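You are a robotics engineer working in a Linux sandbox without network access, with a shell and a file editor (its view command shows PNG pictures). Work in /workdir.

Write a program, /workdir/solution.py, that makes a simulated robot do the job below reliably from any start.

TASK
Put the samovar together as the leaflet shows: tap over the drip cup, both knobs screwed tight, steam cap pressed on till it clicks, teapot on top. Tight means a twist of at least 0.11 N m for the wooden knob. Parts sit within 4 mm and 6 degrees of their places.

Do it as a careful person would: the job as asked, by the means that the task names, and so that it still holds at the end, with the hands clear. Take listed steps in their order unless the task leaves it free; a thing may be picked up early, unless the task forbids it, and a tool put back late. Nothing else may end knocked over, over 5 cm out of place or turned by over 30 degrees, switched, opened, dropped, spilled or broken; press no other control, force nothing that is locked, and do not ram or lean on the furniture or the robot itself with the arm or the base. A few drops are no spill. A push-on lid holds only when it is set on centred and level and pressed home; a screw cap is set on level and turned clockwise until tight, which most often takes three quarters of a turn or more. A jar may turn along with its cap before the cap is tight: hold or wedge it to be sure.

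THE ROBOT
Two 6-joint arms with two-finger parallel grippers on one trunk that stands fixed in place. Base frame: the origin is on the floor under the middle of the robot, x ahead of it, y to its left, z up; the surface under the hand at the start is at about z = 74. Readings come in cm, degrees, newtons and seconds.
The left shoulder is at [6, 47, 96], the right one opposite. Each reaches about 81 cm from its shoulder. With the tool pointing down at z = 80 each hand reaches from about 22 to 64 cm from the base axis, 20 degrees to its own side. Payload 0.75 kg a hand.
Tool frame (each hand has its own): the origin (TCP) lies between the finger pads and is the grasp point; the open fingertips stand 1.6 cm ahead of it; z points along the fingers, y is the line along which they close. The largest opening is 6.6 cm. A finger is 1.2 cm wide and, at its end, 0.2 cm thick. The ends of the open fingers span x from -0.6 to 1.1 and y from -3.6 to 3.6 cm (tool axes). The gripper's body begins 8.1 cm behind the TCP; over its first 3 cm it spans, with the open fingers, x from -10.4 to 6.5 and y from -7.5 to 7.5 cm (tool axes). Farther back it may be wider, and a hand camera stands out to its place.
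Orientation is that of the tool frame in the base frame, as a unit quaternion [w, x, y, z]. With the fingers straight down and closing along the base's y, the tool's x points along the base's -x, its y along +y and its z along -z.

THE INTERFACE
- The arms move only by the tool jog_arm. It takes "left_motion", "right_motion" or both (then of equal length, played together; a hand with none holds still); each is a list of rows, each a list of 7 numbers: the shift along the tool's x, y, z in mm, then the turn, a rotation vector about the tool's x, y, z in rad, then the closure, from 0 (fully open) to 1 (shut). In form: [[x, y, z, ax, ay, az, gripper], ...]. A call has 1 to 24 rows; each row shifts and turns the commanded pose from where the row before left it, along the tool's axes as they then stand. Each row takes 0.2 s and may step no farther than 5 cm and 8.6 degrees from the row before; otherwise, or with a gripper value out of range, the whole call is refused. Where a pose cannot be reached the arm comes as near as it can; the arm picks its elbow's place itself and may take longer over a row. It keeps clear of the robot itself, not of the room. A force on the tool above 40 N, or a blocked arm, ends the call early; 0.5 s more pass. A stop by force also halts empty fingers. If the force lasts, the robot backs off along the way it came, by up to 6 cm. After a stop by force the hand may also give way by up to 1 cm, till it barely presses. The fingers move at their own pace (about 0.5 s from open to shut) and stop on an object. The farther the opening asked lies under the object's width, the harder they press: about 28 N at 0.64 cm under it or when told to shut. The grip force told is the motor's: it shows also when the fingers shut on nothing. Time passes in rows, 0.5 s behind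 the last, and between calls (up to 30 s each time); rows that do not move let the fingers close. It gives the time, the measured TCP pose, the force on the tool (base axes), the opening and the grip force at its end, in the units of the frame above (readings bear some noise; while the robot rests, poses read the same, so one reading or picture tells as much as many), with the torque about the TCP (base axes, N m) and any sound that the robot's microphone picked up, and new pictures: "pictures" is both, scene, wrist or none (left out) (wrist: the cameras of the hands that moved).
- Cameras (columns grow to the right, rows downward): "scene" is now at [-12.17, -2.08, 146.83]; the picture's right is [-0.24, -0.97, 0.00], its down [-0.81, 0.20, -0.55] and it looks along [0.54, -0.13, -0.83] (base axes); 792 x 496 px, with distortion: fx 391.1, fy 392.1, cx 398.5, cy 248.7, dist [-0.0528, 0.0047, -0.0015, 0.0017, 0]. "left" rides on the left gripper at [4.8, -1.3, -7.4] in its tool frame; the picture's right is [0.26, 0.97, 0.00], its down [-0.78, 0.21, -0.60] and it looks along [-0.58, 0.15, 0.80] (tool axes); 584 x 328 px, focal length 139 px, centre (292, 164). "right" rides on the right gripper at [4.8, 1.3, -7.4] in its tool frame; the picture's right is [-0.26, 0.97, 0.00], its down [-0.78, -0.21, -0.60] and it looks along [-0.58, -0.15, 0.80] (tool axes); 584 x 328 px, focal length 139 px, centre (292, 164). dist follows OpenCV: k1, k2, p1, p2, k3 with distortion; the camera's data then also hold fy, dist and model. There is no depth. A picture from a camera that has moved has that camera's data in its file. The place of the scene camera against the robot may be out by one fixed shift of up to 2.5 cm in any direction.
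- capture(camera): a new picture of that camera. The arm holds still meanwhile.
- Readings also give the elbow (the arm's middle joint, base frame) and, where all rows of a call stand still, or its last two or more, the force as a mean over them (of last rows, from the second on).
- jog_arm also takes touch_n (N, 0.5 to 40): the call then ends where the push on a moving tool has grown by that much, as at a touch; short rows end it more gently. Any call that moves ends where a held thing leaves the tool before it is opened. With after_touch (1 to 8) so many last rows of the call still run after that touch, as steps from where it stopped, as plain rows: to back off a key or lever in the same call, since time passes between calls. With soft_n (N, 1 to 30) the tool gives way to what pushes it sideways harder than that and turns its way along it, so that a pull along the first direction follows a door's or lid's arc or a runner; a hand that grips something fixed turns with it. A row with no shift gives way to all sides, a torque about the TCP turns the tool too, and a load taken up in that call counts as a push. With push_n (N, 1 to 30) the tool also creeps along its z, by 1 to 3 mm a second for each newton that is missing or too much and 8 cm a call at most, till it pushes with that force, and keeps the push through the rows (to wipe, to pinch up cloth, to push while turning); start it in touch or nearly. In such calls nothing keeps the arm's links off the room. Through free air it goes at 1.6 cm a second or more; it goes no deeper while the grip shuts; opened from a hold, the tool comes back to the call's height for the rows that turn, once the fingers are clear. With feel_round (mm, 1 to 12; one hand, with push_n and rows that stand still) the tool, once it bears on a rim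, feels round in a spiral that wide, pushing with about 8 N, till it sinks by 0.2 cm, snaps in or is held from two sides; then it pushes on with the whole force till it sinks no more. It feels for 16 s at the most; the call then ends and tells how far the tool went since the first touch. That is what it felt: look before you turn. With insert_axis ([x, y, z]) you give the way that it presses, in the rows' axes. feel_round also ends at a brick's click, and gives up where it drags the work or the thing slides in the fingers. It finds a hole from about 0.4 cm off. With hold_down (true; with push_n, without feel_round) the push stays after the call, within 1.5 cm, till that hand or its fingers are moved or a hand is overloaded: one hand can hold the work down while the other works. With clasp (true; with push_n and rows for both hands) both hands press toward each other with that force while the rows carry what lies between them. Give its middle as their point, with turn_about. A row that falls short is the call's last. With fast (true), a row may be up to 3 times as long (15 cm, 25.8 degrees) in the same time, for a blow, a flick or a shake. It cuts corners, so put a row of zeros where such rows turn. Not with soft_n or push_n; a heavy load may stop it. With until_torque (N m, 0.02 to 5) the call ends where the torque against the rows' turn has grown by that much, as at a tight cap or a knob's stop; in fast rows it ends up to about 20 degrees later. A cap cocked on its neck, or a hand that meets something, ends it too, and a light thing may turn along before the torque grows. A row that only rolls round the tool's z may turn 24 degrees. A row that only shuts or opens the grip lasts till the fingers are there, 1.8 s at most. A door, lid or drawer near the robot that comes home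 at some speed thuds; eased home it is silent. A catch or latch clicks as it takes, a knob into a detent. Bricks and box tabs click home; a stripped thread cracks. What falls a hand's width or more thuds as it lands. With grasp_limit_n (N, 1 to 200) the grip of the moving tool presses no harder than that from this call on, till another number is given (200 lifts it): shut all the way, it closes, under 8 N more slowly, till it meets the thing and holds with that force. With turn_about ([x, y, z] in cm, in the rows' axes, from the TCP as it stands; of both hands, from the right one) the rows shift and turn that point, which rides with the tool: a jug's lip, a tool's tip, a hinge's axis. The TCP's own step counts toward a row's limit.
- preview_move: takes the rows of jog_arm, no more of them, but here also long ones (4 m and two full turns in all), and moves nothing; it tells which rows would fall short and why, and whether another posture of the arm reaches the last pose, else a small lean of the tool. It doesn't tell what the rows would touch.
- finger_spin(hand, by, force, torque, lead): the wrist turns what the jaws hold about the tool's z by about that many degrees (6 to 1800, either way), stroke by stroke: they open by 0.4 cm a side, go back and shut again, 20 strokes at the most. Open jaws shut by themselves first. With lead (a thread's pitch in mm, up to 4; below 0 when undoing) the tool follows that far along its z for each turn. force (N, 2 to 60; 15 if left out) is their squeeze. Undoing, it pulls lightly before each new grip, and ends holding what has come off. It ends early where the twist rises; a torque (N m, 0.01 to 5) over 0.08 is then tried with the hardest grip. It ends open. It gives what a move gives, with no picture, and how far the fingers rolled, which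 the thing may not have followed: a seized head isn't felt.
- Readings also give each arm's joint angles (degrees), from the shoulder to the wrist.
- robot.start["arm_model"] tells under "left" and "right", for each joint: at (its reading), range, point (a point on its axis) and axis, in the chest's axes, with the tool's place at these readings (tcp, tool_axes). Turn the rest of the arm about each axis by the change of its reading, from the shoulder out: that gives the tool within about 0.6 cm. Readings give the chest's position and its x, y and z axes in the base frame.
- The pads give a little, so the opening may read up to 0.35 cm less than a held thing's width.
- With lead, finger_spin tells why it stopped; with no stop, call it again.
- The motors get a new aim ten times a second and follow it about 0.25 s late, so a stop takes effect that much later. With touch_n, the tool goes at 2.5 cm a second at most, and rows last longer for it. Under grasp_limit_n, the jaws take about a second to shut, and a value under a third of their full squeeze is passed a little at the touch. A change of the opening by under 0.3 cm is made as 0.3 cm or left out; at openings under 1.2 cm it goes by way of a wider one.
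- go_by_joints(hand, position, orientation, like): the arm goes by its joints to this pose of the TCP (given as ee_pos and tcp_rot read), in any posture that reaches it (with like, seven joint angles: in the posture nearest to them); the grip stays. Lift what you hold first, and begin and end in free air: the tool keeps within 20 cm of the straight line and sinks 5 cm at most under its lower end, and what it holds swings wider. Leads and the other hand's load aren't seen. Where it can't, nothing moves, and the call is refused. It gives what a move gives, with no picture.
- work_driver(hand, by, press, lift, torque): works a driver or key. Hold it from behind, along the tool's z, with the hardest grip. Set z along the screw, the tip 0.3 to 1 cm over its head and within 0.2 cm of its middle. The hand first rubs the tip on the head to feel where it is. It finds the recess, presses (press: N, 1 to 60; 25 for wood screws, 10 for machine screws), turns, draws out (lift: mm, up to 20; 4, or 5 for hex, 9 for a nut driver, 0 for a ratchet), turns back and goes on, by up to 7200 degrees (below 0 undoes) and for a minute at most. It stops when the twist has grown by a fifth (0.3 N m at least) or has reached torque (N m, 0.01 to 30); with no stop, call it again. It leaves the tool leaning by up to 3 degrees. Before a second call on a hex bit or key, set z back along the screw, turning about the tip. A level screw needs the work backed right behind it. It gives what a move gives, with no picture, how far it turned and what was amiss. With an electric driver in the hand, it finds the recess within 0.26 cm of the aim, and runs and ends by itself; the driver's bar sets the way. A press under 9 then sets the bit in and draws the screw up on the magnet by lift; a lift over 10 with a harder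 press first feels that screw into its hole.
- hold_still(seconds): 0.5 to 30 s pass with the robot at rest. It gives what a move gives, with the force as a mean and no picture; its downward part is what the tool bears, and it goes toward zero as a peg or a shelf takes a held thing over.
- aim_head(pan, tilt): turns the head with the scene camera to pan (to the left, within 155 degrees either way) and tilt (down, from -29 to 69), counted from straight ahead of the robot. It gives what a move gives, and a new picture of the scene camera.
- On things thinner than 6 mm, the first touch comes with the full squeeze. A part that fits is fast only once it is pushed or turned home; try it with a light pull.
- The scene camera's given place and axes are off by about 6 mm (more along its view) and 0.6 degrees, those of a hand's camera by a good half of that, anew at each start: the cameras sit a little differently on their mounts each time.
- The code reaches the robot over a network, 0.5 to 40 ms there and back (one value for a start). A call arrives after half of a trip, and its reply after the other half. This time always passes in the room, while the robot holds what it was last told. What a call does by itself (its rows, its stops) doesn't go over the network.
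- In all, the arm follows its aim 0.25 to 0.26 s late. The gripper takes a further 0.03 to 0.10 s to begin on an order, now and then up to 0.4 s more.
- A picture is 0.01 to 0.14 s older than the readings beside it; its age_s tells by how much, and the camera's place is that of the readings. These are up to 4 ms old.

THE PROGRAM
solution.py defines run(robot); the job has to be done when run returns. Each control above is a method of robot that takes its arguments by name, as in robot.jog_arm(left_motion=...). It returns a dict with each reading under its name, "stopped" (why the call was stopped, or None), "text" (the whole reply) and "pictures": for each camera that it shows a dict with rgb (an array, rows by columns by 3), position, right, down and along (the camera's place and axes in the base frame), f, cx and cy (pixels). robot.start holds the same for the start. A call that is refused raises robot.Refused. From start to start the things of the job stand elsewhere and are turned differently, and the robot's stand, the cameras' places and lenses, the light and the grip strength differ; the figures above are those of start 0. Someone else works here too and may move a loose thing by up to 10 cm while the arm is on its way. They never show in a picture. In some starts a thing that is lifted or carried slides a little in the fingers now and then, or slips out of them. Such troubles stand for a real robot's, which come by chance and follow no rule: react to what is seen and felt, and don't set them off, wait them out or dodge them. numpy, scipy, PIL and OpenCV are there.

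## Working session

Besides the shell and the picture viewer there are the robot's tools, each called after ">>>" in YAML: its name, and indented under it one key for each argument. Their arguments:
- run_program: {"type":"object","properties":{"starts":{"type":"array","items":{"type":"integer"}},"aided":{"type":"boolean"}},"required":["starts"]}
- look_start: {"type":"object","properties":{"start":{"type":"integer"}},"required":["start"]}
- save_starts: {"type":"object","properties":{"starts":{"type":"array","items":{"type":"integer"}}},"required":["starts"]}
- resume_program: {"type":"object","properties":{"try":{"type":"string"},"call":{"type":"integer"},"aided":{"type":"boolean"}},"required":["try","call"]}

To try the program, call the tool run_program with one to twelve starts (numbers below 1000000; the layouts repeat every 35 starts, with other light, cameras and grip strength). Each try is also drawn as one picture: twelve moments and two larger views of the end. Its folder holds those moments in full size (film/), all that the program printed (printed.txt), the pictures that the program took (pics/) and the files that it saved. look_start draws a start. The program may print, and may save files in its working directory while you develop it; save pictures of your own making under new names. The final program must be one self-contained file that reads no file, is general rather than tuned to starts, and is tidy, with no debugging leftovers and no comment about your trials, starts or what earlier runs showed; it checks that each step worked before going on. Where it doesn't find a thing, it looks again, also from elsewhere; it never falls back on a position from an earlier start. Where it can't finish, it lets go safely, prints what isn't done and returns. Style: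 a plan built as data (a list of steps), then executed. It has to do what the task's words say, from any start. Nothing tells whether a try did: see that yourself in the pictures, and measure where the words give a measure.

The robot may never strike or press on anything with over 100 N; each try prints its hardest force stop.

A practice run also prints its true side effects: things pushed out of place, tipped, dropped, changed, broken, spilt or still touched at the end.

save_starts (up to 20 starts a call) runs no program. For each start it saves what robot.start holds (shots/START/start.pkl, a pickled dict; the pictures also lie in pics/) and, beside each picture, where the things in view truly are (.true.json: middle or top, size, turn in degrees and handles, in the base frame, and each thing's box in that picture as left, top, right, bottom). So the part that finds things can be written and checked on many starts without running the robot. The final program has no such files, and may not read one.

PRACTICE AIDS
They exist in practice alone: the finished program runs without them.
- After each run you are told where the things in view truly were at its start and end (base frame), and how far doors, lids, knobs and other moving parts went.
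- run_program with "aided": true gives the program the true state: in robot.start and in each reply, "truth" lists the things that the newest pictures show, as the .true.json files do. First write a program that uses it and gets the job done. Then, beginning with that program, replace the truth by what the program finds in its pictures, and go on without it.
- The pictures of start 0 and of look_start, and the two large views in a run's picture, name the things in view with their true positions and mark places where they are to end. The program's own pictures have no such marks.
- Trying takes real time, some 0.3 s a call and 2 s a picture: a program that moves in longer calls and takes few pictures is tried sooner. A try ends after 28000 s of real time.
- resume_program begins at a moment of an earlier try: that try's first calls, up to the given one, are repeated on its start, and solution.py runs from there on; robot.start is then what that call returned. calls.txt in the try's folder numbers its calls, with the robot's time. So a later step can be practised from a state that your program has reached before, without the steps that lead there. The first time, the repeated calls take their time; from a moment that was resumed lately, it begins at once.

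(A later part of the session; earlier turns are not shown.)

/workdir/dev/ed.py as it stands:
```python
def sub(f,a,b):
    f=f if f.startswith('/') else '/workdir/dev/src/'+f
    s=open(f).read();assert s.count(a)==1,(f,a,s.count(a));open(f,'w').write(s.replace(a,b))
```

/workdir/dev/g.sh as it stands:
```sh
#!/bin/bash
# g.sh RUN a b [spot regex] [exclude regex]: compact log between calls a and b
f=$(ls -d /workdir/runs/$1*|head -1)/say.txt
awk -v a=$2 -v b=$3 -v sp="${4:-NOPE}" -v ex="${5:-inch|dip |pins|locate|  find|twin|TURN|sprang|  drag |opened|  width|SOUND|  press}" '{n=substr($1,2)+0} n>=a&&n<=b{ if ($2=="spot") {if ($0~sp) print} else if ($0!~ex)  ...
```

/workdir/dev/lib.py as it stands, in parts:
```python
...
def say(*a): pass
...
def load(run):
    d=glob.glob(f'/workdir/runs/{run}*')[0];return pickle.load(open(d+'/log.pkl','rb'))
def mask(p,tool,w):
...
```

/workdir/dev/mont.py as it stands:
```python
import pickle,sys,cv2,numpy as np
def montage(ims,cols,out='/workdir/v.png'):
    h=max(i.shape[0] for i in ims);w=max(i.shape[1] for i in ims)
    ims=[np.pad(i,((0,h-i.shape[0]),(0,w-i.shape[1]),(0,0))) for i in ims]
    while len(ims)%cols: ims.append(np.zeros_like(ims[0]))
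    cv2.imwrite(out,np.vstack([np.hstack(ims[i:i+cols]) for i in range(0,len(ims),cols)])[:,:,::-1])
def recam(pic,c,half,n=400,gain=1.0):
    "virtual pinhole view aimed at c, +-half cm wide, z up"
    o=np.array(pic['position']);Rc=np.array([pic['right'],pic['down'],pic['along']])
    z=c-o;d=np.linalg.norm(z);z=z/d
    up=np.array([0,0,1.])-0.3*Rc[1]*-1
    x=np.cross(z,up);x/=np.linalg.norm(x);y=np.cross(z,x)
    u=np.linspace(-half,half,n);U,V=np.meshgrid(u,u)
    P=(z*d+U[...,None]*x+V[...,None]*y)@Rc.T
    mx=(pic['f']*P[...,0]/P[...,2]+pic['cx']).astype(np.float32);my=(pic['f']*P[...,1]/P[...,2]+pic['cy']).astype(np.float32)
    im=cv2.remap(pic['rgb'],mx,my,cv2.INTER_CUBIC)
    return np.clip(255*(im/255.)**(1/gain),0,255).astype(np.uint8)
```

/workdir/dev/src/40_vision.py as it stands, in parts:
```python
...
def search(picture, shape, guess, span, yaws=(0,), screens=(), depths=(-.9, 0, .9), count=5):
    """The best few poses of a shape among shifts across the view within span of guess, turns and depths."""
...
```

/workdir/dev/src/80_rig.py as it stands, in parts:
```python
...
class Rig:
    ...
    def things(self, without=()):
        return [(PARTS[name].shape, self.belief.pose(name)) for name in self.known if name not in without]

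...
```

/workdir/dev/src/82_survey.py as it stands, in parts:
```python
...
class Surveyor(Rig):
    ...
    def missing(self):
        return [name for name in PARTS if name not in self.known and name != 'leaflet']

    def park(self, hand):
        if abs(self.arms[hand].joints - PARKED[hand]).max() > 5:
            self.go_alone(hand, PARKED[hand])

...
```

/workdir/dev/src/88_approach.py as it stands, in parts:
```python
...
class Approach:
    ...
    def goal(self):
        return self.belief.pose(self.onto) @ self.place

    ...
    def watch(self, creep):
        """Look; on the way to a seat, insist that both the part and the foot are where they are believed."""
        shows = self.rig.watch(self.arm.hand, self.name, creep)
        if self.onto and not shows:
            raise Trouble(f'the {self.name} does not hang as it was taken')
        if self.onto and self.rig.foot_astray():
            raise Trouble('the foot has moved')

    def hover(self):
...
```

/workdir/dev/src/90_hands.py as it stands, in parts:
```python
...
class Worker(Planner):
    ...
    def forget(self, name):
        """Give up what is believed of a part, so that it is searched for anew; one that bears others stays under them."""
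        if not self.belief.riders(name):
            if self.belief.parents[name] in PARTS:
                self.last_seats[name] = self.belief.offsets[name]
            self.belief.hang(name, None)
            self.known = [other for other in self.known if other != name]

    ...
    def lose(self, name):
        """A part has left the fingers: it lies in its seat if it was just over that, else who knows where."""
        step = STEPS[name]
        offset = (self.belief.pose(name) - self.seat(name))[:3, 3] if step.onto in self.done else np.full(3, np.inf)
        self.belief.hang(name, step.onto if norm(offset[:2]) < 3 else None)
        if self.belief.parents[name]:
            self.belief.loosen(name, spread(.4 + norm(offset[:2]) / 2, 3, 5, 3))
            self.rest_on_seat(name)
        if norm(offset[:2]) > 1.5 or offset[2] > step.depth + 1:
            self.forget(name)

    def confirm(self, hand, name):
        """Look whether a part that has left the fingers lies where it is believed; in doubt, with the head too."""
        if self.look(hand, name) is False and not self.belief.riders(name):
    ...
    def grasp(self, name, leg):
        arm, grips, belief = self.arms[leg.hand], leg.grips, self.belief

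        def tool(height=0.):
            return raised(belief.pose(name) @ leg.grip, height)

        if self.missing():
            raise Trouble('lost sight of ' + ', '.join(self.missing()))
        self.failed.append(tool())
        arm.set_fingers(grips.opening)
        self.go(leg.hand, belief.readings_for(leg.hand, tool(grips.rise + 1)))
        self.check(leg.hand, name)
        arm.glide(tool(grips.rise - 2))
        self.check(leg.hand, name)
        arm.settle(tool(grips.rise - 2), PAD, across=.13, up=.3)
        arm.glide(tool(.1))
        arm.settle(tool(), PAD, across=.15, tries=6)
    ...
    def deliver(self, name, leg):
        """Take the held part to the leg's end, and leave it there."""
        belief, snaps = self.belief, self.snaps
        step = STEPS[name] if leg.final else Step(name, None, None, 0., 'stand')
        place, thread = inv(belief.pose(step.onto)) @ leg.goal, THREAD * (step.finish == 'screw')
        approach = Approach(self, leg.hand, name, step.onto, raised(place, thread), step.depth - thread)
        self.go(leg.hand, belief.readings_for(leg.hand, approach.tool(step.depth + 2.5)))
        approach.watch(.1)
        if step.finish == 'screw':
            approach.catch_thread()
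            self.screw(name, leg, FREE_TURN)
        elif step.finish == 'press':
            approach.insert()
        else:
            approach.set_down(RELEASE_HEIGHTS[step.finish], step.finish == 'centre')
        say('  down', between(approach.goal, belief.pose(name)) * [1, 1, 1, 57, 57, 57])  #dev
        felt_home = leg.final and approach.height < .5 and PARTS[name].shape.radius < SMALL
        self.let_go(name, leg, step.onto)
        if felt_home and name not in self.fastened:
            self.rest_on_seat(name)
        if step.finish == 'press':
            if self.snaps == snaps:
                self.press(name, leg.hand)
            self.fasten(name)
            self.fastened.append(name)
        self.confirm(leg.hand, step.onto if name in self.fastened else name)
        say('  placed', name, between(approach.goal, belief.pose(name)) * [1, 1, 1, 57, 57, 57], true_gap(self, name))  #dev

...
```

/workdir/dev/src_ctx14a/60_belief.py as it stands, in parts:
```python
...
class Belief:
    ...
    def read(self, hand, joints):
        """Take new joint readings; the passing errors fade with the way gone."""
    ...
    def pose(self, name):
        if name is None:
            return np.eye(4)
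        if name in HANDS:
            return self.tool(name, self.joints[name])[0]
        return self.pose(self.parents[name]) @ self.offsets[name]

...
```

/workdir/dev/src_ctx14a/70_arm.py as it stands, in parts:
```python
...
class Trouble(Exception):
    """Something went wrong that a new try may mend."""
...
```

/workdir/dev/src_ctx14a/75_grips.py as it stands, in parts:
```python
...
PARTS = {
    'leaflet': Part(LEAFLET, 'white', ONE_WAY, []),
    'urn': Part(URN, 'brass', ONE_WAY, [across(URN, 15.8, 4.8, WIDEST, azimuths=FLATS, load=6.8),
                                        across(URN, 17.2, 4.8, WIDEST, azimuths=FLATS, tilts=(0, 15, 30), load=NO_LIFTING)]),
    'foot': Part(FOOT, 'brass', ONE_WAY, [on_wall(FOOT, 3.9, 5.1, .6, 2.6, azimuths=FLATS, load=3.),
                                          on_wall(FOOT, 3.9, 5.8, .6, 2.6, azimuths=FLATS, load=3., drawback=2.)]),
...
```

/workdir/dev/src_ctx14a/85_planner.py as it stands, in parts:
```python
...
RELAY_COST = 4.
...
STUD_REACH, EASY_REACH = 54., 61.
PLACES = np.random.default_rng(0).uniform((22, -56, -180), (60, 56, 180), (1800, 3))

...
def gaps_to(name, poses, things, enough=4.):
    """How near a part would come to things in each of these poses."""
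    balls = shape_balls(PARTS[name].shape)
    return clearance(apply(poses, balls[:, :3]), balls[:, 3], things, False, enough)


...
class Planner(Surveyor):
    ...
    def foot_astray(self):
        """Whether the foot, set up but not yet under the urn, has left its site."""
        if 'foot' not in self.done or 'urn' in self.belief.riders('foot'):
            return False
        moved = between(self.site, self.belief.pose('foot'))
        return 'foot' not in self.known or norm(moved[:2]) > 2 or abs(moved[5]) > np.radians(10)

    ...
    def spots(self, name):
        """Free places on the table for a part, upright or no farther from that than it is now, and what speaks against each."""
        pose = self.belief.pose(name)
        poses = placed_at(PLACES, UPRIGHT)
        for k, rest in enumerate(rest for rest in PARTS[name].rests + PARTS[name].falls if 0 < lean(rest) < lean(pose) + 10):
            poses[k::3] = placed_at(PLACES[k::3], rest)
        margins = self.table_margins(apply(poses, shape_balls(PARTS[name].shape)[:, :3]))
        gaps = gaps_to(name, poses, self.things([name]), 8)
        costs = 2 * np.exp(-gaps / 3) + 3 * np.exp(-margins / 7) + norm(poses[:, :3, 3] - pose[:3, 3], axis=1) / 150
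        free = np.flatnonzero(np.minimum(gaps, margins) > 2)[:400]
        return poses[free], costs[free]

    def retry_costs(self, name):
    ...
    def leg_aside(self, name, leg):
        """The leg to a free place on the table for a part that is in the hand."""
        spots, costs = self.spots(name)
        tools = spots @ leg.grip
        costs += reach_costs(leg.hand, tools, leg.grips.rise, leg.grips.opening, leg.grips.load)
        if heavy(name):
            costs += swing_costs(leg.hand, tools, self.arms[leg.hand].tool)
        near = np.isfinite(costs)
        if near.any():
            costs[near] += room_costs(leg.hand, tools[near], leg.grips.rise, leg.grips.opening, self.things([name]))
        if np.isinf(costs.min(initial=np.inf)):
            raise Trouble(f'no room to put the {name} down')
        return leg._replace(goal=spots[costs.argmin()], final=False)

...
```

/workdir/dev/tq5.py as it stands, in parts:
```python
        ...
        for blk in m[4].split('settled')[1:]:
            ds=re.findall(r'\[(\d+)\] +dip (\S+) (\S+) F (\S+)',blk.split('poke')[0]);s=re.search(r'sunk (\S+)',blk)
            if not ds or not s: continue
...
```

View /workdir/v.png

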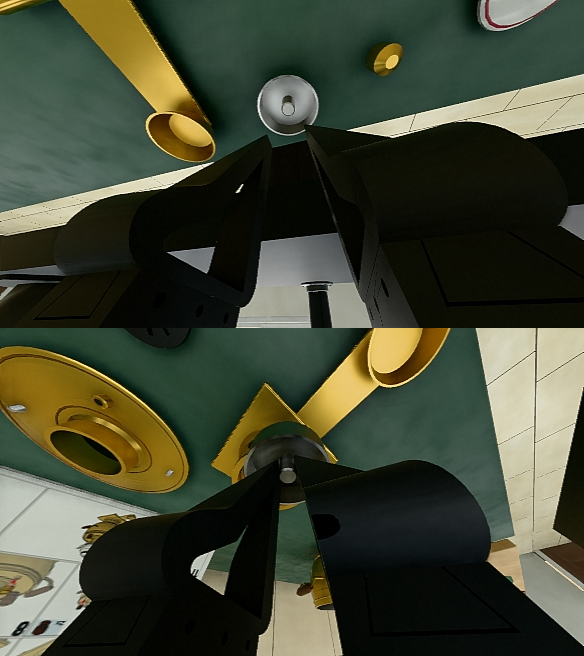

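```bash
cd /workdir/dev; cat > e_.py <<'E'
from ed import sub
sub('82_survey.py','''    def park(self, hand):''','''    def need_all(self):
        """Insist that no part is missing, for the hand might run into it."""
        if self.missing():
            raise Trouble('not in sight: ' + ', '.join(self.missing()))

    def park(self, hand):''')
sub('82_survey.py','''        if self.missing():
            raise Trouble('not found: ' + ', '.join(self.missing()))''','''        self.need_all()''')
sub('90_hands.py','''        if self.missing():
            raise Trouble('lost sight of ' + ', '.join(self.missing()))
        self.failed''','''        self.need_all()
        self.failed''')
sub('90_hands.py','''            self.forget(name)
            raise Trouble(f'the {name} does not show where it was')
        moved =''','''            self.forget(name)
            raise Trouble(f'the {name} does not show where it was')
        self.need_all()
        moved =''')
sub('90_hands.py','''        belief, snaps = self.belief, self.snaps
        step =''','''        belief, snaps, self.held = self.belief, self.snaps, (name, leg)
        step =''')
sub('88_approach.py','''        """Look; on the way to a seat, insist that both the part and the foot are where they are believed."""
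        shows = self.rig.watch(self.arm.hand, self.name, creep)
        if self.onto and not shows:
            raise Trouble(f'the {self.name} does not hang as it was taken')
        if self.onto and self.rig.foot_astray():
            raise Trouble('the foot has moved')
''','''        """Look, and insist that a place on the table is still free, or else that part and foot are where they are believed."""
        shows = self.rig.watch(self.arm.hand, self.name, creep)
        if not self.onto:
            if gaps_to(self.name, self.goal[None], self.rig.things([self.name]))[0] < .5:
                raise Trouble(f'the place for the {self.name} is taken')
        elif not shows:
            raise Trouble(f'the {self.name} does not hang as it was taken')
        elif self.rig.foot_astray():
            raise Trouble('the foot has moved')
''')
sub('85_planner.py','''axis=1) / 150
        free =''','''axis=1) / 150
        if self.missing():
            costs += MOST_MOVED - gaps_to(name, poses, [(PARTS[lost].shape, self.belief.pose(lost)) for lost in self.missing()], MOST_MOVED)
        free =''')
sub('85_planner.py','''PLACES = np.random''','''MOST_MOVED = 12.  # cm that a missing part may be from where it was last seen
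PLACES = np.random''')
sub('85_planner.py','''        """The leg to a free place on the table for a part that is in the hand."""
        spots, costs = self.spots(name)
        tools = spots @ leg.grip
''','''        """The leg to a free place on the table for a part that is in the hand, away from the end of the leg that has failed."""
        spots, costs = self.spots(name)
        tools = spots @ leg.grip
        costs += RELAY_COST * (norm(spots[:, :2, 3] - leg.goal[:2, 3], axis=1) < 8)
''')
E
python3 e_.py; grep -n "def clearance" -A22 src/65_room.py; sed -n 60,125p src/65_room.py
```

```text
24:def clearance(points, radii, things, fixtures=True, enough=4.):
25-    """The least gap from each set of balls to things (shape, pose) and to the table and the robot's platform."""
26-    gaps = np.full(points.shape[:-1], 99.)
27-    if fixtures:
28-        ahead, above = points[..., 0] - PLATFORM_FRONT, points[..., 2] - PLATFORM_TOP
29-        gaps = np.minimum(points[..., 2] - TABLE, np.maximum(ahead, above) - PLATFORM_MARGIN)
30-    for shape, pose in things:
31-        middle = pose[:3, 3] + pose[:3, 2] * shape.height / 2
32-        near = norm(points - middle, axis=-1) < np.hypot(shape.radius, shape.height / 2) + radii + enough
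33-        if near.any():
34-            gaps[near] = np.minimum(gaps[near], shape_gaps(shape, apply(inv(pose), points[near])))
35-    return np.minimum((gaps - radii).min(-1), enough)
36-
37-
38-class Route:
39-    """Ways for an arm, with the balls and the load (N) on its tool, from one set of joint angles to another among things.
40-
41-    A way is a list of stretches, each a row of joint angles that the arm passes without a halt.
42-    """
43-
44-    def __init__(self, hand, start, goal, balls, load, things):
45-        self.hand, self.start, self.goal, self.balls, self.load, self.things = hand, start, goal, balls, load, things
46-        self.ends = chain(hand, np.array([start, goal]))[-1]
        return self.shortfalls[key]

    def short_way(self):
        """The shortest clear way with at most one corner over each end; None if there is none."""
        def corners(tool):
            inward = unit((SHOULDERS[self.hand] - tool[:3, 3]) * [1, 1, 0])
            tools = [shift(inward * back + Z * up) @ tool for up in (0, 4, 8, 13, 19, 26) for back in (0, 4, 10, 18)]
            return [[]] + [[corner] for corner in solve(self.hand, np.array(tools[1:])) if leeway(corner) > -3]

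        paths = [[self.start, *first, *second, self.goal] for first, second in itertools.product(*map(corners, self.ends))]
        paths.sort(key=lambda path: norm(np.diff(path, axis=0) * JOINT_SWEEP, axis=1).sum() + 3 * len(path))
        best, least = None, .7
        for path in paths:
            legs = list(zip(path, path[1:]))
            if least and all(self.shortfall(*leg) < least for leg in legs[::2] + legs[1::2]):
                best, least = [np.linspace(*leg, 9) for leg in legs], max(self.shortfall(*leg) for leg in legs)
        return best

    def safe_way(self, risk):
        """The clear way with the least risk, which is told for tool poses; if it can, it keeps the load from tipping."""
        steps = strides(chain(self.hand, np.linspace(self.start, self.goal, 9))[-1])
        shares = np.linspace(0, 1, int(max(norm(steps[:, :2].sum(0)) / 3, norm(steps[:, 3:], axis=1).sum() / .2)) + 3)
        first, last = self.ends
        *_, sine, cosine = Rotation.from_matrix(last[:3, :3] @ first[:3, :3].T).as_quat()
        twist = np.degrees(steps[:, 5].sum())
        twist += wrap(np.degrees(2 * np.arctan2(sine, cosine)) - twist)
        tipping = between(first, turn(Z, -twist) @ last)
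        level = np.array([turn(Z, twist * share) @ nudge(first, tipping * share) for share in shares])
        for tools in (level, chain(self.hand, np.linspace(self.start, self.goal, len(shares)))[-1]):
            path = self.thread(tools, risk)
            if len(path) and all(self.shortfall(*leg) < .7 for leg in zip(path, path[1:])):
                say('  safe way', tools is level)  #dev
                return [path]
        say('  NO safe way')  #dev
        return None

    def thread(self, tools, risk):
        """The joint angles of the cheapest way through a grid of places round the straight line, with the tool turned as in tools."""
        first, last = self.ends[:, :3, 3]
        count = int(abs(last[2] - first[2]) / 3) + 2
        levels = np.sort(np.r_[np.linspace(first[2], last[2], count), max(first[2], last[2]) + np.arange(3, 19, 3)])
        sideways = np.outer(np.arange(-15, 16, 3), turn(Z, heading(last - first))[:3, 1])
        grid = np.tile(tools[:, None, None], (1, len(sideways), len(levels), 1, 1))
        grid[..., :3, 3] = np.linspace(first, last, len(tools))[:, None, None] + sideways[:, None]
        grid[..., 2, 3] = levels
        joints = solve(self.hand, grid)
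        costs = np.ravel([risk(poses) + self.crowding(angles) for poses, angles in zip(grid, joints)])
        cells, joints = np.indices(grid.shape[:3]).reshape(3, -1).T, joints.reshape(-1, 6)
        pairs = cKDTree(cells).query_pairs(1.8, output_type='ndarray')
        pairs = pairs[np.isfinite(costs[pairs]).all(1) & (np.ptp(joints[pairs], axis=1).max(1) < 40)]
        graph = csr_matrix((costs[pairs].sum(1) * norm(np.ptp(cells[pairs], axis=1), axis=1), pairs.T), (len(costs),) * 2)
        source, target = (norm(grid - end, axis=(-1, -2)).argmin() for end in self.ends)
        onward, nodes = csgraph.dijkstra(graph, False, target, True)[1], [source]
        while onward[nodes[-1]] >= 0:
            nodes.append(onward[nodes[-1]])
        path = joints[nodes]
        path[1:-1] = (path[:-2] + 2 * path[1:-1] + path[2:]) / 4
        return path if len(path) > 1 else []

    def crowding(self, joints):
        """What speaks against these joint angles for their nearness to things, to the joints' limits and to the shoulder's."""
        balls, needed, slack = arm_balls(self.hand, joints, self.balls), self.needed(joints), leeway(joints)
        spare, ends = clearance(*balls, self.things, False, 6) - needed, np.array([self.start, self.goal])
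        strength = torques(self.hand, ends, self.load)[:, 1].max(initial=MOST_TORQUE) - torques(self.hand, joints, self.load)[..., 1]
        free = (spare > 0) & (clearance(*balls, []) > needed - .4) & (slack > leeway(ends).min(initial=0) - 3) & (strength > -.05)
        return np.where(free, 12 * np.exp(-spare.clip(0) / 1.2) + 3 * np.exp(-slack.clip(0) / 5) + 3 * np.exp(-strength.clip(0) / .3), np.inf)
```

```bash
cd /workdir/dev; for s in 215 218; do echo == $s; grep -E "TROUBLE|VANISH|UNCONF" ../runs/040_start$s/say.txt | cut -c1-120; done; grep -h -A3 "JUMP REFUSED" ../runs/040_start*/say.txt | grep -E "JUMP|spot (urn|ring|teapot  )" | sed 's/\[ */[/g; s/  */ /g' | awk '/JUMP/{printf "%s %s %s %.1f |",$1,$4,$5,$NF; getline; print $(NF-3),$(NF-2),$5,$6,$7,$8}' | head -20
```

```text
== 215
[282] TROUBLE the urn does not show where it was
[418] UNCONFIRMED tap key
[432] TROUBLE the fingers missed the tap key
== 218
[31] TROUBLE the right arm was stopped: stopped in row 16 (right hand): the held thing left the tool; the commanded pose
[70] VANISHED teapot
[92] TROUBLE lost sight of teapot
[310] TROUBLE the left arm was stopped: stopped in row 9 (left hand): the held thing left the tool; the commanded pose i
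[161] urn 13.924349970705814 13.9 |yaw -1 d29 sh0.32 n89/89 sur1.3
[109] urn 8.153618317716196 8.2 |yaw 0 d30 sh0.50 n29/29 sur0.5
[193] teapot 2.4646173624558103 2.5 |yaw -0 d50 sh0.51 n77/76 sur0.4
[711] urn -2.8226112468134117 -2.8 |yaw -0 d29 sh0.56 n123/123 sur0.7
[724] urn -2.678743842619873 -2.7 |yaw -0 d30 sh0.60 n121/121 sur0.5
[23] urn -3.180142712406217 -3.2 |yaw 0 d36 sh0.52 n95/95 sur0.1
[108] urn -2.937223287120818 -2.9 |yaw 0 d36 sh0.58 n95/95 sur0.2
[110] urn -2.5601397310541705 -2.6 |yaw 0 d35 sh0.52 n43/43 sur0.1
[235] teapot 7.288924727644343 7.3 |yaw 0 d41 sh0.54 n131/132 sur0.1
[353] urn -3.5555683663875843 -3.6 |yaw 1 d24 sh0.44 n231/230 sur0.3
[947] urn -3.3172864784637928 -3.3 |yaw 0 d38 sh0.86 n26/25 sur0.0
[14] urn -9.318597114958074 -9.3 |yaw 1 d72 sh0.46 n226/227 sur1.0
[777] urn 2.450014721408585 2.5 |yaw 1 d33 sh0.88 n37/38 sur0.5
[330] teapot 2.50091480034917 2.5 |yaw 0 d51 sh0.73 n158/157 sur0.5
[763] teapot 3.381904544267582 3.4 |yaw 0 d55 sh0.65 n52/49 sur0.3
[319] ring lid -4.0 |yaw -0 ok d45 sh0.70 n61/60
```

```bash
cd /workdir/dev; W=150 ./g.sh 040_start215 395 470 "tap key" | head -90
```

```text
[396] settled [0.1 -0.13 2.92 -0.31 -0.14 0.25] T c [25.7, -1.3, 89.4] tilt 4 yaw 95.0 be [0.18 -0.39 0.12]
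[404] poke [0. 0.] [-0.35 -0.09 1.8 0.91 0.45 -0.19] T c [25.2, -1.3, 88.3] tilt 4 yaw 94.0 be [0.23 -0.35 0.09]
[404] sunk 0.55
[414] down [-0.27 -0.17 0.51 0.08 0.01 -0.49]
[418] turn urn False 0.5
[418] spot tap key BAD d18 sh0.24 n65/67 sur0.5 [0.09 0.18 0.04] [-1. 1.2 -0.1] tf [10.66 27.93 -8.68] yaw -20 tilt 99
[418] turn teapot True -0.9
[418] spot tap key BAD d18 sh0.26 n64/67 sur1.6 [-0.02 1.1 -0.32] [-4.3 3.8 5.8] tf [10.76 27.02 -8.34] yaw -26 tilt 99
[418] UNCONFIRMED tap key
[421] turn urn True 0.6
[421] turn teapot True 0.5
[421] turn ring lid True -1.7
[421] spot tap key BAD d74 sh0.30 n68/68 sur1.1 [-0.25 -0.03 -0.17] [-1.6 -2. 0.1] tf [10.98 28.15 -8.5] yaw -20 tilt 99
[421] placed tap key [-0.32 -0.12 0.5 0.1 0.01 -0.63] T c [35.4, 23.4, 74.8] tilt 99 yaw -106.0 be [-10.73 -28.12 8.66]
[421] yaw doubt tap key 1.3268643299292857
[421] misfit tap key [0.09 -0.33 0.5 -0. 0.09 -0.63] T c [35.4, 23.4, 74.8] tilt 99 yaw -106.0 be [-10.73 -28.12 8.66]
[421] LEG tap key right cost 2.5 True [26. -2. 84.] -> [26. -2. 83.] yaw -85 lean 0 tilt 0
[425] turn urn False 0.3
[425] spot tap key BAD d19 sh0.21 n67/71 sur0.6 [0.11 -0.02 0.05] [-0. 2.7 0.2] tf [10.61 28.13 -8.72] yaw -20 tilt 99
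[425] spot tap key BAD d19 sh0.26 n68/71 sur4.3 [-0.89 -1.97 0.] [3.9 -5.1 -4.5] tf [11.61 30.09 -8.68] yaw -16 tilt 99
[427] turn urn False -0.3
[427] spot tap key BAD d16 sh0.21 n64/70 sur0.7 [0.07 -0.1 0.09] [1. 2.5 0.] tf [10.65 28.2 -8.77] yaw -20 tilt 99
[427] spot tap key BAD d16 sh0.27 n64/70 sur1.5 [0.08 -0.63 0.22] [10.9 4.3 2.2] tf [10.65 28.74 -8.9] yaw -22 tilt 99
[430] pick tap key right miss [-0. 0. 0.08 0. -0. 0.] [66.45 30.94 76.92 1.35 71.99 -27.6] T c [35.4, 23.4, 74.8] tilt 99 yaw -106.0 be [-10.72 -28.11
[432] TROUBLE the fingers missed the tap key
[435] STEP tap key t 761.9
[438] turn urn True 0.1
[438] turn teapot True 0.5
[438] turn ring lid True -0.5
[438] spot tap key ok d89 sh0.68 n111/111 sur0.0 [-0.14 0.06 -0.01] [0. 0.1 -1.4] tf [3.47 2.23 -0.05] yaw 179 tilt 99
[438] LEG tap key left cost 23.8 False [33. 24. 75.] -> [40. 44. 75.] yaw 156 lean 100 tilt 0
[441] spot tap key ok d14 sh0.60 n111/111 sur0.5 [-0.06 -0.12 -0.02] [-0. -0. 0.1] tf [3.52 2.36 -0.04] yaw 179 tilt 99
[443] spot tap key ok d10 sh0.58 n111/111 sur0.1 [-0.02 0. 0.] [0.1 -0. -0.] tf [3.51 2.28 -0.07] yaw 179 tilt 99
[446] pick tap key left miss [0.04 -0.05 -0.1 0. -0. -0.] [-37.79 29.59 110.4 0.99 40.48 -24.13] T c [35.4, 23.4, 74.8] tilt 99 yaw -106.0 be [-3.49 -
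[451] spot tap key ok d7 sh0.55 n94/94 sur0.2 [-0.07 -0.02 -0.02] [0.3 -0.5 0.3] tf [3.53 2.28 0.03] yaw 179 tilt 100
[451] in hand [-0.01 0.02 0.1 -0.01 -0.23 0.2] T c [35.3, 23.3, 77.8] tilt 100 yaw -106.0 be [-3.52 -2.28 -0.01]
[451] safe way True
[453] spot tap key ok d8 sh0.58 n94/94 sur0.9 [-0.02 -0.03 -0.23] [2. -0.6 -0.1] tf [-1.86 4.29 0.21] yaw 179 tilt 100
[455] spot tap key ok d8 sh0.59 n93/94 sur0.4 [-0.02 -0.01 -0.11] [0.9 -0.1 -0.1] tf [-1.75 4.17 0.28] yaw 179 tilt 101
[456] settled [0.23 -0.07 0.43 -0.17 -0.69 0.07] T c [41.7, 46.4, 75.3] tilt 102 yaw -25.0 be [1.78 -4.15 -0.17]
[460] down [-0.02 -0.13 -0. -0.19 -0.03 0.14]
[464] spot tap key ok d13 sh0.61 n111/111 sur0.1 [0.03 0.01 0.] [0.1 0. 0.4] tf [-1.9 4.21 -0.06] yaw 178 tilt 99
[464] placed tap key [-0. -0.12 -0. 0. 0. 0.43] T c [41.4, 46.4, 74.8] tilt 99 yaw -25.0 be [1.88 -4.21 0.06]
[464] LEG tap key left cost 10.9 True [40. 44. 75.] -> [26. -2. 83.] yaw 95 lean 0 tilt 48
[469] spot tap key ok d15 sh0.55 n95/99 sur1.0 [-0.03 0.06 -0.09] [0.3 -0.2 -0.8] tf [-1.84 4.15 0.04] yaw 179 tilt 99
[469] turn urn False 0.4
```

```bash
cd /workdir/dev; W=160 ./g.sh 040_start215 376 418 "tap key|urn" "inch|pins|locate|  find|twin|turn " | tail -42; python3 - <<'E'
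exec(open('lib.py').read())
L,V=load('040_start215')
for i in range(403,419):
    r=L[i-1][2];T={t['name']:t for t in r.get('truth',[])}
    k,u=T.get('tap key'),T.get('samovar urn')
    print(i,r['left_ee_pos'],r['left_contact_force'],r['left_width'],k and (k['centre'],k['tilt']),u and (u['centre'],u['tilt'],u['yaw']),r.get('heard'))
E
```

```text
[378] spot tap key ok d18 sh0.80 n76/76 sur0.3 [-0.01 -0.1 0.08] [-0.2 -0.1 0.4] tf [-0.36 0.2 -0.13] yaw -180 tilt 0
[380] spot tap key ok d16 sh0.73 n80/80 sur0.2 [-0.01 -0.02 0.06] [-0.1 -0.1 0.2] tf [-0.35 0.14 -0.12] yaw -180 tilt 0
[382] pick tap key left miss [0.07 0.03 0. -0. 0. -0.] [-33.14 38.65 83.66 0.9 58.7 -64.32] T c [46.5, 20.6, 77.1] tilt 0 yaw -149.0 be [0.36 -0.12 0.06]
[384] width 0.5
[387] spot tap key BAD d13 sh0.39 n40/41 sur0.4 [0.11 -0. -0.03] [0.3 -1. -0.1] tf [-0.39 0.07 -0.04] yaw -180 tilt 0
[387] spot tap key BAD d13 sh0.46 n36/41 sur0.4 [0.14 0.07 -0.09] [1.4 -1.8 0.4] tf [-0.41 -0.01 0.03] yaw 180 tilt 0
[387] in hand [-0.12 -0. 0.01 0.02 -0.09 0.] T c [46.7, 20.4, 80.3] tilt 0 yaw -149.0 be [0.27 -0.06 0.06]
[387] safe way True
[390] spot urn ok d25 sh0.51 n142/150 sur0.3 [0.09 0.04 0.02] [0. -0.2 0.7] tf [-0.34 -0.06 0.04] yaw -1 tilt 0
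[390] spot tap key BAD d13 sh0.33 n42/41 sur0.2 [-0.05 -0.02 -0.06] [-0.1 0.3 -0.2] tf [-0.29 0.12 0.04] yaw -180 tilt 1
[390] spot tap key BAD d13 sh0.34 n47/41 sur0.5 [-0.08 0.02 -0.23] [1.4 1.2 -0.3] tf [-0.25 0.08 0.2] yaw -180 tilt 1
[392] spot urn ok d24 sh0.50 n90/97 sur0.5 [0.02 0. 0.06] [-0. -0.1 0.8] tf [-0.32 -0.04 -0.01] yaw -1 tilt 0
[392] spot tap key ok d13 sh0.46 n34/41 sur5.1 [-0.38 -0.35 0.07] [-0.3 3.7 -0.1] tf [0.01 0.43 -0.17] yaw -180 tilt 0
[396] settled [0.1 -0.13 2.92 -0.31 -0.14 0.25] T c [25.7, -1.3, 89.4] tilt 4 yaw 95.0 be [0.18 -0.39 0.12]
[397] dip 0.2 0.09 F -0.03
[398] dip 0.4 0.27 F 0.35
[399] dip 0.6 0.31 F 1.88
[400] dip 0.8 0.31 F 2.73
[401] dip 1.0 0.48 F 3.14
[402] dip 1.2 0.86 F 2.8
[403] dip 1.4 0.86 F 3.44
[404] dip 1.6 1.12 F 3.07
[404] poke [0. 0.] [-0.35 -0.09 1.8 0.91 0.45 -0.19] T c [25.2, -1.3, 88.3] tilt 4 yaw 94.0 be [0.23 -0.35 0.09]
[404] sunk 0.55
[409] dip 0.2 0.03 F 2.36
[410] dip 0.4 0.11 F 1.54
[411] dip 0.6 0.16 F 2.39
[412] dip 0.8 0.24 F 3.36
[413] dip 1.0 0.24 F 4.55
[414] dip 1.2 0.28 F 7.79
[414] down [-0.27 -0.17 0.51 0.08 0.01 -0.49]
[416] opened [-0.26 0.21 0.14 0.42 -3.67 -0.16]
[417] SOUND heard: thud
[418] spot urn ok d27 sh0.53 n136/138 sur0.8 [0.15 -0.02 0.] [-0. 0.1 0.5] tf [-0.27 0.04 0.03] yaw -0 tilt 0
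[418] spot tap key BAD d18 sh0.24 n65/67 sur0.5 [0.09 0.18 0.04] [-1. 1.2 -0.1] tf [10.66 27.93 -8.68] yaw -20 tilt 99
[418] spot tap key BAD d18 sh0.26 n64/67 sur1.6 [-0.02 1.1 -0.32] [-4.3 3.8 5.8] tf [10.76 27.02 -8.34] yaw -26 tilt 99
[418] UNCONFIRMED tap key
403 [25.44, -1.19, 91.12] [-1.2, 1.8, 3.0] 0.5 ([25.3, -1.4, 88.6], 4) ([33.3, -1.0, 88.3], 4, -86.0) None
404 [25.4, -1.11, 90.86] [-2.0, 1.9, 2.4] 0.5 ([25.2, -1.3, 88.3], 4) ([33.0, -0.8, 88.3], 6, -85.0) None
405 [25.61, -0.97, 90.64] [0.4, -4.4, 3.3] 0.5 ([25.5, -1.3, 88.1], 4) ([32.8, -0.7, 88.3], 8, -85.0) None
406 [25.53, -0.98, 90.39] [-1.0, -0.2, 4.3] 0.5 ([25.4, -1.3, 87.9], 4) ([32.5, -0.7, 88.2], 10, -85.0) None
407 [25.54, -0.95, 90.03] [-1.9, 1.8, 2.2] 0.5 ([25.4, -1.2, 87.5], 4) ([32.1, -0.5, 88.2], 13, -85.0) None
408 [25.54, -0.93, 89.85] [-2.1, 2.6, 2.4] 0.5 ([25.4, -1.2, 87.3], 4) ([32.0, -0.5, 88.1], 14, -85.0) None
409 [25.54, -0.98, 89.82] [0.3, -2.5, 2.1] 0.5 ([25.4, -1.3, 87.3], 4) ([31.9, -0.5, 88.1], 14, -85.0) None
410 [25.5, -0.98, 89.74] [-0.5, 1.3, 1.4] 0.5 ([25.4, -1.3, 87.2], 4) ([31.9, -0.5, 88.1], 15, -85.0) None
411 [25.49, -0.99, 89.69] [0.0, -0.5, 2.9] 0.5 ([25.3, -1.3, 87.2], 4) ([31.8, -0.5, 88.1], 15, -85.0) None
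412 [25.49, -0.95, 89.61] [-1.4, 3.0, 2.9] 0.5 ([25.3, -1.2, 87.1], 4) ([31.7, -0.5, 88.1], 16, -85.0) None
413 [25.49, -0.95, 89.61] [-1.2, 2.1, 4.6] 0.5 ([25.3, -1.2, 87.1], 4) ([31.7, -0.5, 88.1], 16, -85.0) None
414 [25.43, -1.12, 89.57] [-0.9, 3.6, 8.2] 0.47 ([25.3, -1.4, 87.0], 4) ([31.7, -0.6, 88.1], 16, -84.0) None
415 [25.39, -1.14, 89.6] [-0.7, -1.2, 0.3] 0.5 ([25.2, -1.4, 87.1], 4) ([31.7, -0.5, 88.1], 16, -84.0) None
416 [25.21, -1.3, 89.76] [0.6, -2.6, 0.8] 1.58 ([25.3, -1.3, 88.3], 22) ([33.4, -0.8, 88.3], 6, -84.0) None
417 [25.2, -1.28, 95.25] [-1.2, -0.8, -2.9] 1.58 ([35.4, 23.4, 74.8], 99) ([34.1, -0.9, 88.3], 0, -85.0) thud
418 [25.2, -1.28, 95.25] [-1.2, -0.8, -2.9] 1.58 ([35.4, 23.4, 74.8], 99) ([34.1, -0.9, 88.3], 0, -85.0) thud
```

```bash
cd /workdir/dev; cat > ky.py <<'E'
exec(open('lib.py').read())
import re
f=lambda s:np.array(s.replace(',',' ').split(),float)
rows=[]
for d in sorted(glob.glob('/workdir/runs/'+sys.argv[1]+'_start*')):
    try: S=open(d+'/say.txt').read()
    except: continue
    for m in re.finditer(r'\[(\d+)\] LEG tap key (left|right)[^\n]*True[^\n]*tilt (\d+)(.*?)(?=LEG |\Z)',S,re.S):
        body=m[4].split(' width ')[-1].split(' down ')[0];w=body[:4]
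        if 'poke' not in body: continue
        first=body.split('poke')[0];o=[]
        for s in re.finditer(r'\[(\d+)\] +spot tap key +(ok|BAD) +d\d+ sh(\S+) n(\d+)\S+ sur(\S+) \[(.*?)\]',first):
            if s[2]=='ok': o.append(f'{s[3]}/{s[4]}:{norm(f(s[6])):.2f}')
            else: o.append('-')
        u=re.findall(r'spot urn +ok.*?true-fit \[(.*?)\] yaw (\S+)',first);k=re.findall(r'settled.*tilt (\d+).*belief-err \[(.*?)\]',first)
        e=(f(k[-1][1])+f(u[-1][0]))[:2] if u and k else np.zeros(2)
        F=re.findall(r'dip \S+ \S+ F (\S+)',first)
        rows.append((norm(e),f"{d[-12:-9]} {d[-3:]} {m[2][0]}{m[3]} w{w.strip()} err {norm(e):.2f} t{k[-1][0] if k else ''} pokes {body.count('poke')} {' '.join(o)} F {' '.join('%.0f'%float(x) for x in F)}"))
for r in sorted(rows)[-32:]: print(r[1].replace('0.','.'))
print(len(rows),np.median([r[0] for r in rows]))
E
python3 ky.py "0[34][0-9]"
```

```text
039 200 l0 w.49 err .15 t1 pokes 1 .45/50:.06 - - .47/52:.10 F 0 -0 -0 -0 -0 1 -0
036 183 l10 w.49 err .15 t1 pokes 1 .76/22:.08 - - - - F -0 -0 0 1 -1 -0 -0
035 181 l0 w.49 err .15 t0 pokes 1 .50/52:.09 .53/54:.08 - - F 0 -0 1 1 0 1 1
036 194 l0 w.5 err .15 t2 pokes 1 .46/49:.11 - - - - F 0 -0 0 0 0
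034 162 l0 w.48 err .15 t0 pokes 1 - - - - - - F -0 0 1 -0 0
040 218 l0 w.49 err .15 t1 pokes 1 - - .48/47:.05 - - F 0 -0 -1 -1 -0 -1
040 215 l48 w3.1 err .16 t2 pokes 1 .48/63:.11 - - - - F -0 0 0 0 0
035 174 l0 w.48 err .16 t1 pokes 1 .56/51:.13 - - - - F 1 0 1 -0 1 -0
039 209 l0 w.48 err .16 t1 pokes 1 - - - - - - F 0 -0 -1 -0 0 1 0
040 212 l10 w.51 err .16 t1 pokes 1 .68/55:.15 .51/59:.19 - - F 1 1 0 1 1 1 0
031 155 l10 w.49 err .16 t2 pokes 1 .54/30:.19 - - - - F 0 0 1 0 -1
034 165 l0 w.49 err .16 t3 pokes 1 - - .45/50:.21 .45/50:.06 F 1 1 3 0 1 -0
036 186 l48 w3.12 err .17 t1 pokes 1 - - - - - - F 0 1 1 1 1 1 0
035 179 l0 w.49 err .18 t1 pokes 1 - - - - - - F 0 -1 1 1 1 -0
034 168 l0 w.49 err .18 t1 pokes 1 - - - - - - F 0 -0 1 -0 0
040 214 l0 w.48 err .19 t1 pokes 1 - - .56/51:.19 - - F 1 1 -1 -0 1 -0
038 196 l1 w.49 err .19 t2 pokes 1 .47/49:.09 .46/54:.13 - - F 0 -0 0 1 -0 0 0
034 170 l20 w.51 err .19 t0 pokes 1  F -0 1 0 1 0 0
038 185 l0 w.49 err .20 t1 pokes 1 - - - - - - F -0 -1 -0 -0 0 1
038 197 l0 w.49 err .20 t1 pokes 1 - - - - - - F -1 -1 -1 0 -0
035 175 l0 w.49 err .21 t1 pokes 1 .45/47:.18 - - - - F -0 0 -0 -1
036 193 l0 w.51 err .22 t3 pokes 1 .46/38:.10 .49/23:.47 - .59/16:.43 F 0 -0 -0 0 0 1 -0
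036 192 l0 w.49 err .23 t1 pokes 1 - - - - - - F -1 -1 0 -0 -1
035 187 l10 w.49 err .24 t4 pokes 1 .66/24:.23 .52/27:.15 - - F -0 0 0 0 -0
040 219 l0 w.49 err .25 t2 pokes 1 .50/52:.12 - - - - F 1 -1 0 1 -0
039 204 l10 w.48 err .26 t1 pokes 1 .69/57:.14 .54/57:.19 .51/62:.14 F 0 0 1 1 -0
038 194 l0 w.5 err .27 t1 pokes 5 - - - - - - F 0 2 3 3 2
039 206 l0 w.49 err .30 t1 pokes 1 - - - - - - F -1 0 -0 -0 1 1 -1
038 184 l0 w.5 err .33 t2 pokes 1 - - .45/44:.15 - - F 0 1 0 -1 0 0
031 149 l0 w.5 err .34 t1 pokes 1 - - - - - - F -0 -0 0 1 0
040 215 l0 w.5 err .45 t4 pokes 1 - - - - .46/34:.52 F -0 0 2 3 3 3 3 3
036 185 l0 w.49 err .46 t4 pokes 1 - - .46/38:.51 - - F -1 0 0 1 0
70 0.13964194138592062
```

```bash
cd /workdir/dev; cat > ky2.py <<'E'
exec(open('lib.py').read())
import re
rows=[]
for d in sorted(glob.glob('/workdir/runs/'+sys.argv[1]+'_start*')):
    try: S=open(d+'/say.txt').read()
    except: continue
    for m in re.finditer(r'\[(\d+)\] LEG %s (left|right)[^\n]*True[^\n]*tilt (\d+)(.*?)(?=LEG |\Z)'%sys.argv[2],S,re.S):
        body=m[4].split(' down ')[0]
        for blk in body.split('settled')[1:]:
            ds=np.array(re.findall(r'\[(\d+)\] +dip (\S+) (\S+) F (\S+)',blk.split('poke')[0]),float);s=re.search(r'sunk (\S+)',blk)
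            if len(ds)<3 or not s: continue
            F=ds[:,3];B=ds[:,1]-ds[:,2];later=np.array(re.findall(r'dip \S+ \S+ F (\S+)',blk.split('poke')[-1]),float)
            sc=max([F[k]-np.median(F[:k-1]) for k in range(2,len(F)) if B[k]>B[k-2]+.2],default=0)
            rows.append((F[-2:].mean()-F[0],sc,f"{d[-12:-9]} {d[-3:]} {ds[-1,0]:.0f} s{s[1]} F {F.round(1)} B {B.round(1)} later {later.round(1)}"))
print(len(rows))
for r in sorted(rows,key=lambda r:max(r[:2]))[-16:]: print('%.1f %.1f'%r[:2],re.sub(' +',' ',r[2].replace('0.','.')))
E
python3 ky2.py "0[34][0-9]" "tap key"
```

```text
74
0.7 0.9 035 172 441 s.52 F [-.2 1. .7 .1 .3 .6] B [. .2 .2 .1 .1 .2] later [.4 . ]
0.9 0.0 034 161 265 s.59 F [-.3 .5 .4 -.4 1. .3] B [ .1 -. .2 . .2 .1] later [1.3 1.3 1. ]
0.9 0.7 031 142 297 s.50 F [-.8 -.2 .1 .3] B [-.1 -.3 -.2 -. ] later []
1.0 0.0 039 206 381 s.93 F [-1. .3 -.4 -.2 .6 .8 -.7] B [ .1 .2 . -. . .1 -.2] later [.2 .7 1.2]
0.4 1.0 034 162 277 s.50 F [-.3 .1 .7 -.5 .5] B [-.1 . .1 -. .1] later []
0.1 1.0 035 179 338 s.68 F [ .2 -.8 .5 .8 .6 -. ] B [ .1 -.1 .1 .2 .1 -.1] later [. .5 .6]
0.2 1.1 034 167 329 s.61 F [-. -.7 -.1 .7 -.3] B [ .1 -.1 .1 .1 -. ] later []
1.2 1.0 036 185 322 s.77 F [-.8 .3 .3 .7 .1] B [-.2 . .1 .1 -.2] later [.4]
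1.2 0.0 031 150 327 s.53 F [-1.1 -.1 -.4 -.1 .2] B [-.1 . -.1 . -. ] later [.4 .6]
0.5 1.2 036 182 300 s.52 F [-.6 .4 .6 -.8] B [-.1 .1 .2 -.2] later [-.]
2.2 0.0 038 194 328 s.56 F [.4 2. 3.3 3.1 2.2] B [-.1 .2 . . -. ] later []
1.3 2.4 038 183 496 s.77 F [-.8 -1.3 -.4 1.2 1.6 .8 .4] B [.1 . .1 .4 .4 .3 .1] later [-.6 .2]
3.3 2.8 040 215 404 s.55 F [-. .4 1.9 2.7 3.1 2.8 3.4 3.1] B [.1 .1 .3 .5 .5 .3 .5 .5] later [2.4 1.5 2.4 3.4 4.6 7.8]
6.3 6.9 038 194 360 s-.06 F [2.4 2.2 8.1 9.2] B [-. . .2 .4] later []
6.7 8.5 038 194 352 s-.05 F [ 2. 2.6 6.5 1.8] B [-.1 -. .1 .4] later []
8.3 9.9 038 194 345 s-.02 F [ 2.2 2.2 4.2 9. 12.1] B [.2 .1 .1 .3 .5] later []
```

```bash
cd /workdir/dev; for f in ../runs/0{34,35,38,39,40}_start*/say.txt; do grep -E "SOUND.*thud|LEG|TROUBLE" $f | grep -B1 -A1 thud | grep -v '^--' | awk -v r=${f:8:12} '/thud/{print r,$1,"prev:",p; next}{p=$1" "$2" "$3" "$4" "$5}'; done | head -40; W=160 ./g.sh 039_start207 440 470 "tap key" "inch|pins|locate|  find|twin|turn " | grep -E "dip|poke|down|spot" | head -24; cat cf.py; python3 cf.py "0[34][04589]" | tail -14
```

```text
034_start157 [115] prev: [102] LEG second knob left
034_start157 [116] prev: [115] TROUBLE the left arm
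040_start215 [417] prev: [373] LEG tap key left
040_start218 [310] prev: [295] LEG ash pan left
[440] spot tap key ok d14 sh0.57 n41/47 sur0.8 [-0.08 0.11 -0.06] [1.9 -0.4 -0.1] tf [0.02 -0.04 -0.04] yaw -179 tilt 0
[442] spot tap key BAD d14 sh0.43 n45/43 sur0.3 [0.07 0.01 -0.05] [0. -0.9 -0.2] tf [-0.08 0.01 -0.05] yaw -180 tilt 2
[442] spot tap key BAD d13 sh0.45 n45/42 sur0.2 [0.09 0.04 0.23] [0. 0.1 0.1] tf [-0.1 -0.02 -0.33] yaw 180 tilt 2
[446] dip 0.2 0.02 F 0.41
[447] dip 0.4 0.33 F 0.95
[448] dip 0.6 0.33 F 2.64
[449] dip 0.8 0.56 F 2.62
[450] dip 1.0 0.79 F 4.43
[451] dip 1.2 0.79 F 2.78
[452] dip 1.4 1.04 F 2.69
[452] poke [0. 0.] [0.22 -0.28 1.83 -0.36 0.3 -0.49] T c [42.9, -6.7, 88.4] tilt 2 yaw 31.0 be [-0.08 -0.09 0.12]
[459] spot tap key ok d14 sh0.49 n32/34 sur0.3 [0.06 0.06 0.01] [0.5 -0.7 0.] tf [-0.08 0.09 -0.13] yaw 180 tilt 2
import glob,re,sys,collections
S=collections.defaultdict(list)
for d in sorted(glob.glob('/workdir/runs/'+sys.argv[1]+'_start*')):
    try: L=open(d+'/say.txt').read().split('\n')
    except: continue
    name=None;wait=False
    for l in L:
        m=re.search(r'LEG (.*?) (left|right) cost \S+ (\w+)',l)
        if m: name=m[1] if m[3]=='True' else None;wait=False
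        if 'SLIDE' in l or 'STEP' in l: name=None
        if name and '  down ' in l: wait=True
        if wait and name:
            m=re.search(r'spot '+name+r' +\w+ +d\d+ sh(\S+)',l)
            if m: S[name].append(float(m[1]));wait=False
            elif 'placed' in l: S[name].append(-1);wait=False
for n,v in S.items(): print(n,' '.join(f'{x*100:.0f}' for x in sorted(v)))
tap key 15 24 28 29 32 36 37 37 38 38 39 39 39 41 41 42 42 43 43 43 44 44 44 44 44 45 45 46 46 46 46 47 47 48 48 48 48 49 49 49 49 50 51 51 51 51 53 54 57 57 59 59 59 60 60
ash pan -100 -100 -100 -100 -100 -100 -100 -100 -100 -100 -100 -100 -100 -100 -100 -100 -100 -100 -100 -100 -100 -100 -100 -100 -100 -100 -100 -100 -100 -100 -100 -100 -100 -100 -100 -100 -100 -100 -100 -100 -100 -100 -100 -100 -100 -100 -100 -100 -100 -100 -100 -100 -100 -100 -100 -100 -100 -100
grate -100 -100 -100 -100 -100 -100 -100 -100 -100 -100 -100 -100 -100 -100 -100 -100 -100 -100 -100 -100 -100 -100 -100 -100 -100 -100 -100 -100 -100 -100 -100 -100 -100 -100 -100 -100 -100 -100 -100 -100 -100 -100 -100 -100 -100 -100 -100 -100 -100 -100 -100 -100 -100 -100 -100 -100 -100 -100
urn 56 56 57 58 59 59 60 60 60 60 61 62 62 63 63 63 63 64 64 64 64 64 65 65 65 65 66 66 66 66 67 67 67 67 67 67 67 68 68 68 68 68 68 69 69 69 69 70 70 70 71 71 72 72 74 75 76
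ring lid 73 75 75 76 76 77 79 79 80 81 83 84 84 84 84 84 84 85 85 85 85 85 86 86 86 86 86 87 87 87 87 87 87 87 88 88 88 88 88 89 89 89 89 90 90 90 90 90 90 90 91 91
first knob 43 46 48 49 53 55 55 56 56 56 57 58 59 59 59 59 60 60 60 60 60 61 61 62 62 63 63 63 63 63 65 66 66 66 67 67 67 68 68 69 69 70 71 71 71 71 72 73 79 82
second knob 43 44 45 45 47 53 54 54 57 58 58 59 61 61 62 62 63 63 63 64 65 65 65 66 66 67 67 68 69 69 69 70 70 71 71 71 71 72 73 73 73 74 74 75 75 77 77 78 79 81 81
steam cap 12 13 14 14 14 15 16 19 21 23 24 24 25 25 25 25 28 28 29 30 33 35 35 37 39 39 40 41 42 42 43 46 46 48 48 48 48 48 49 50 52 56 57 57 60 61 62 66 66 67 70
crown 37 39 42 43 44 45 45 45 47 47 48 48 50 50 51 52 54 55 58 58 58 59 59 59 59 61 62 63 64 65 67 68 68 70 71 72 72 73 74 75 75 76 78 79 82 83 84 86 87 89 92
teapot 51 51 57 57 57 58 58 59 59 59 59 60 61 63 64 64 64 65 65 66 66 67 67 68 68 68 68 69 70 70 70 70 70 71 71 71 71 71 72 72 73 73 73 73 74 74 74 74 74 75 76 76 76 77 77 77 77 78 79 79 81 85 85
teapot lid 27 37 39 40 40 43 43 43 44 46 46 47 49 50 50 52 57 58 61 62 63 63 64 64 64 64 65 65 66 66 67 67 67 67 68 68 68 69 69 69 70 70 71 71 71 72 73 73 78
```

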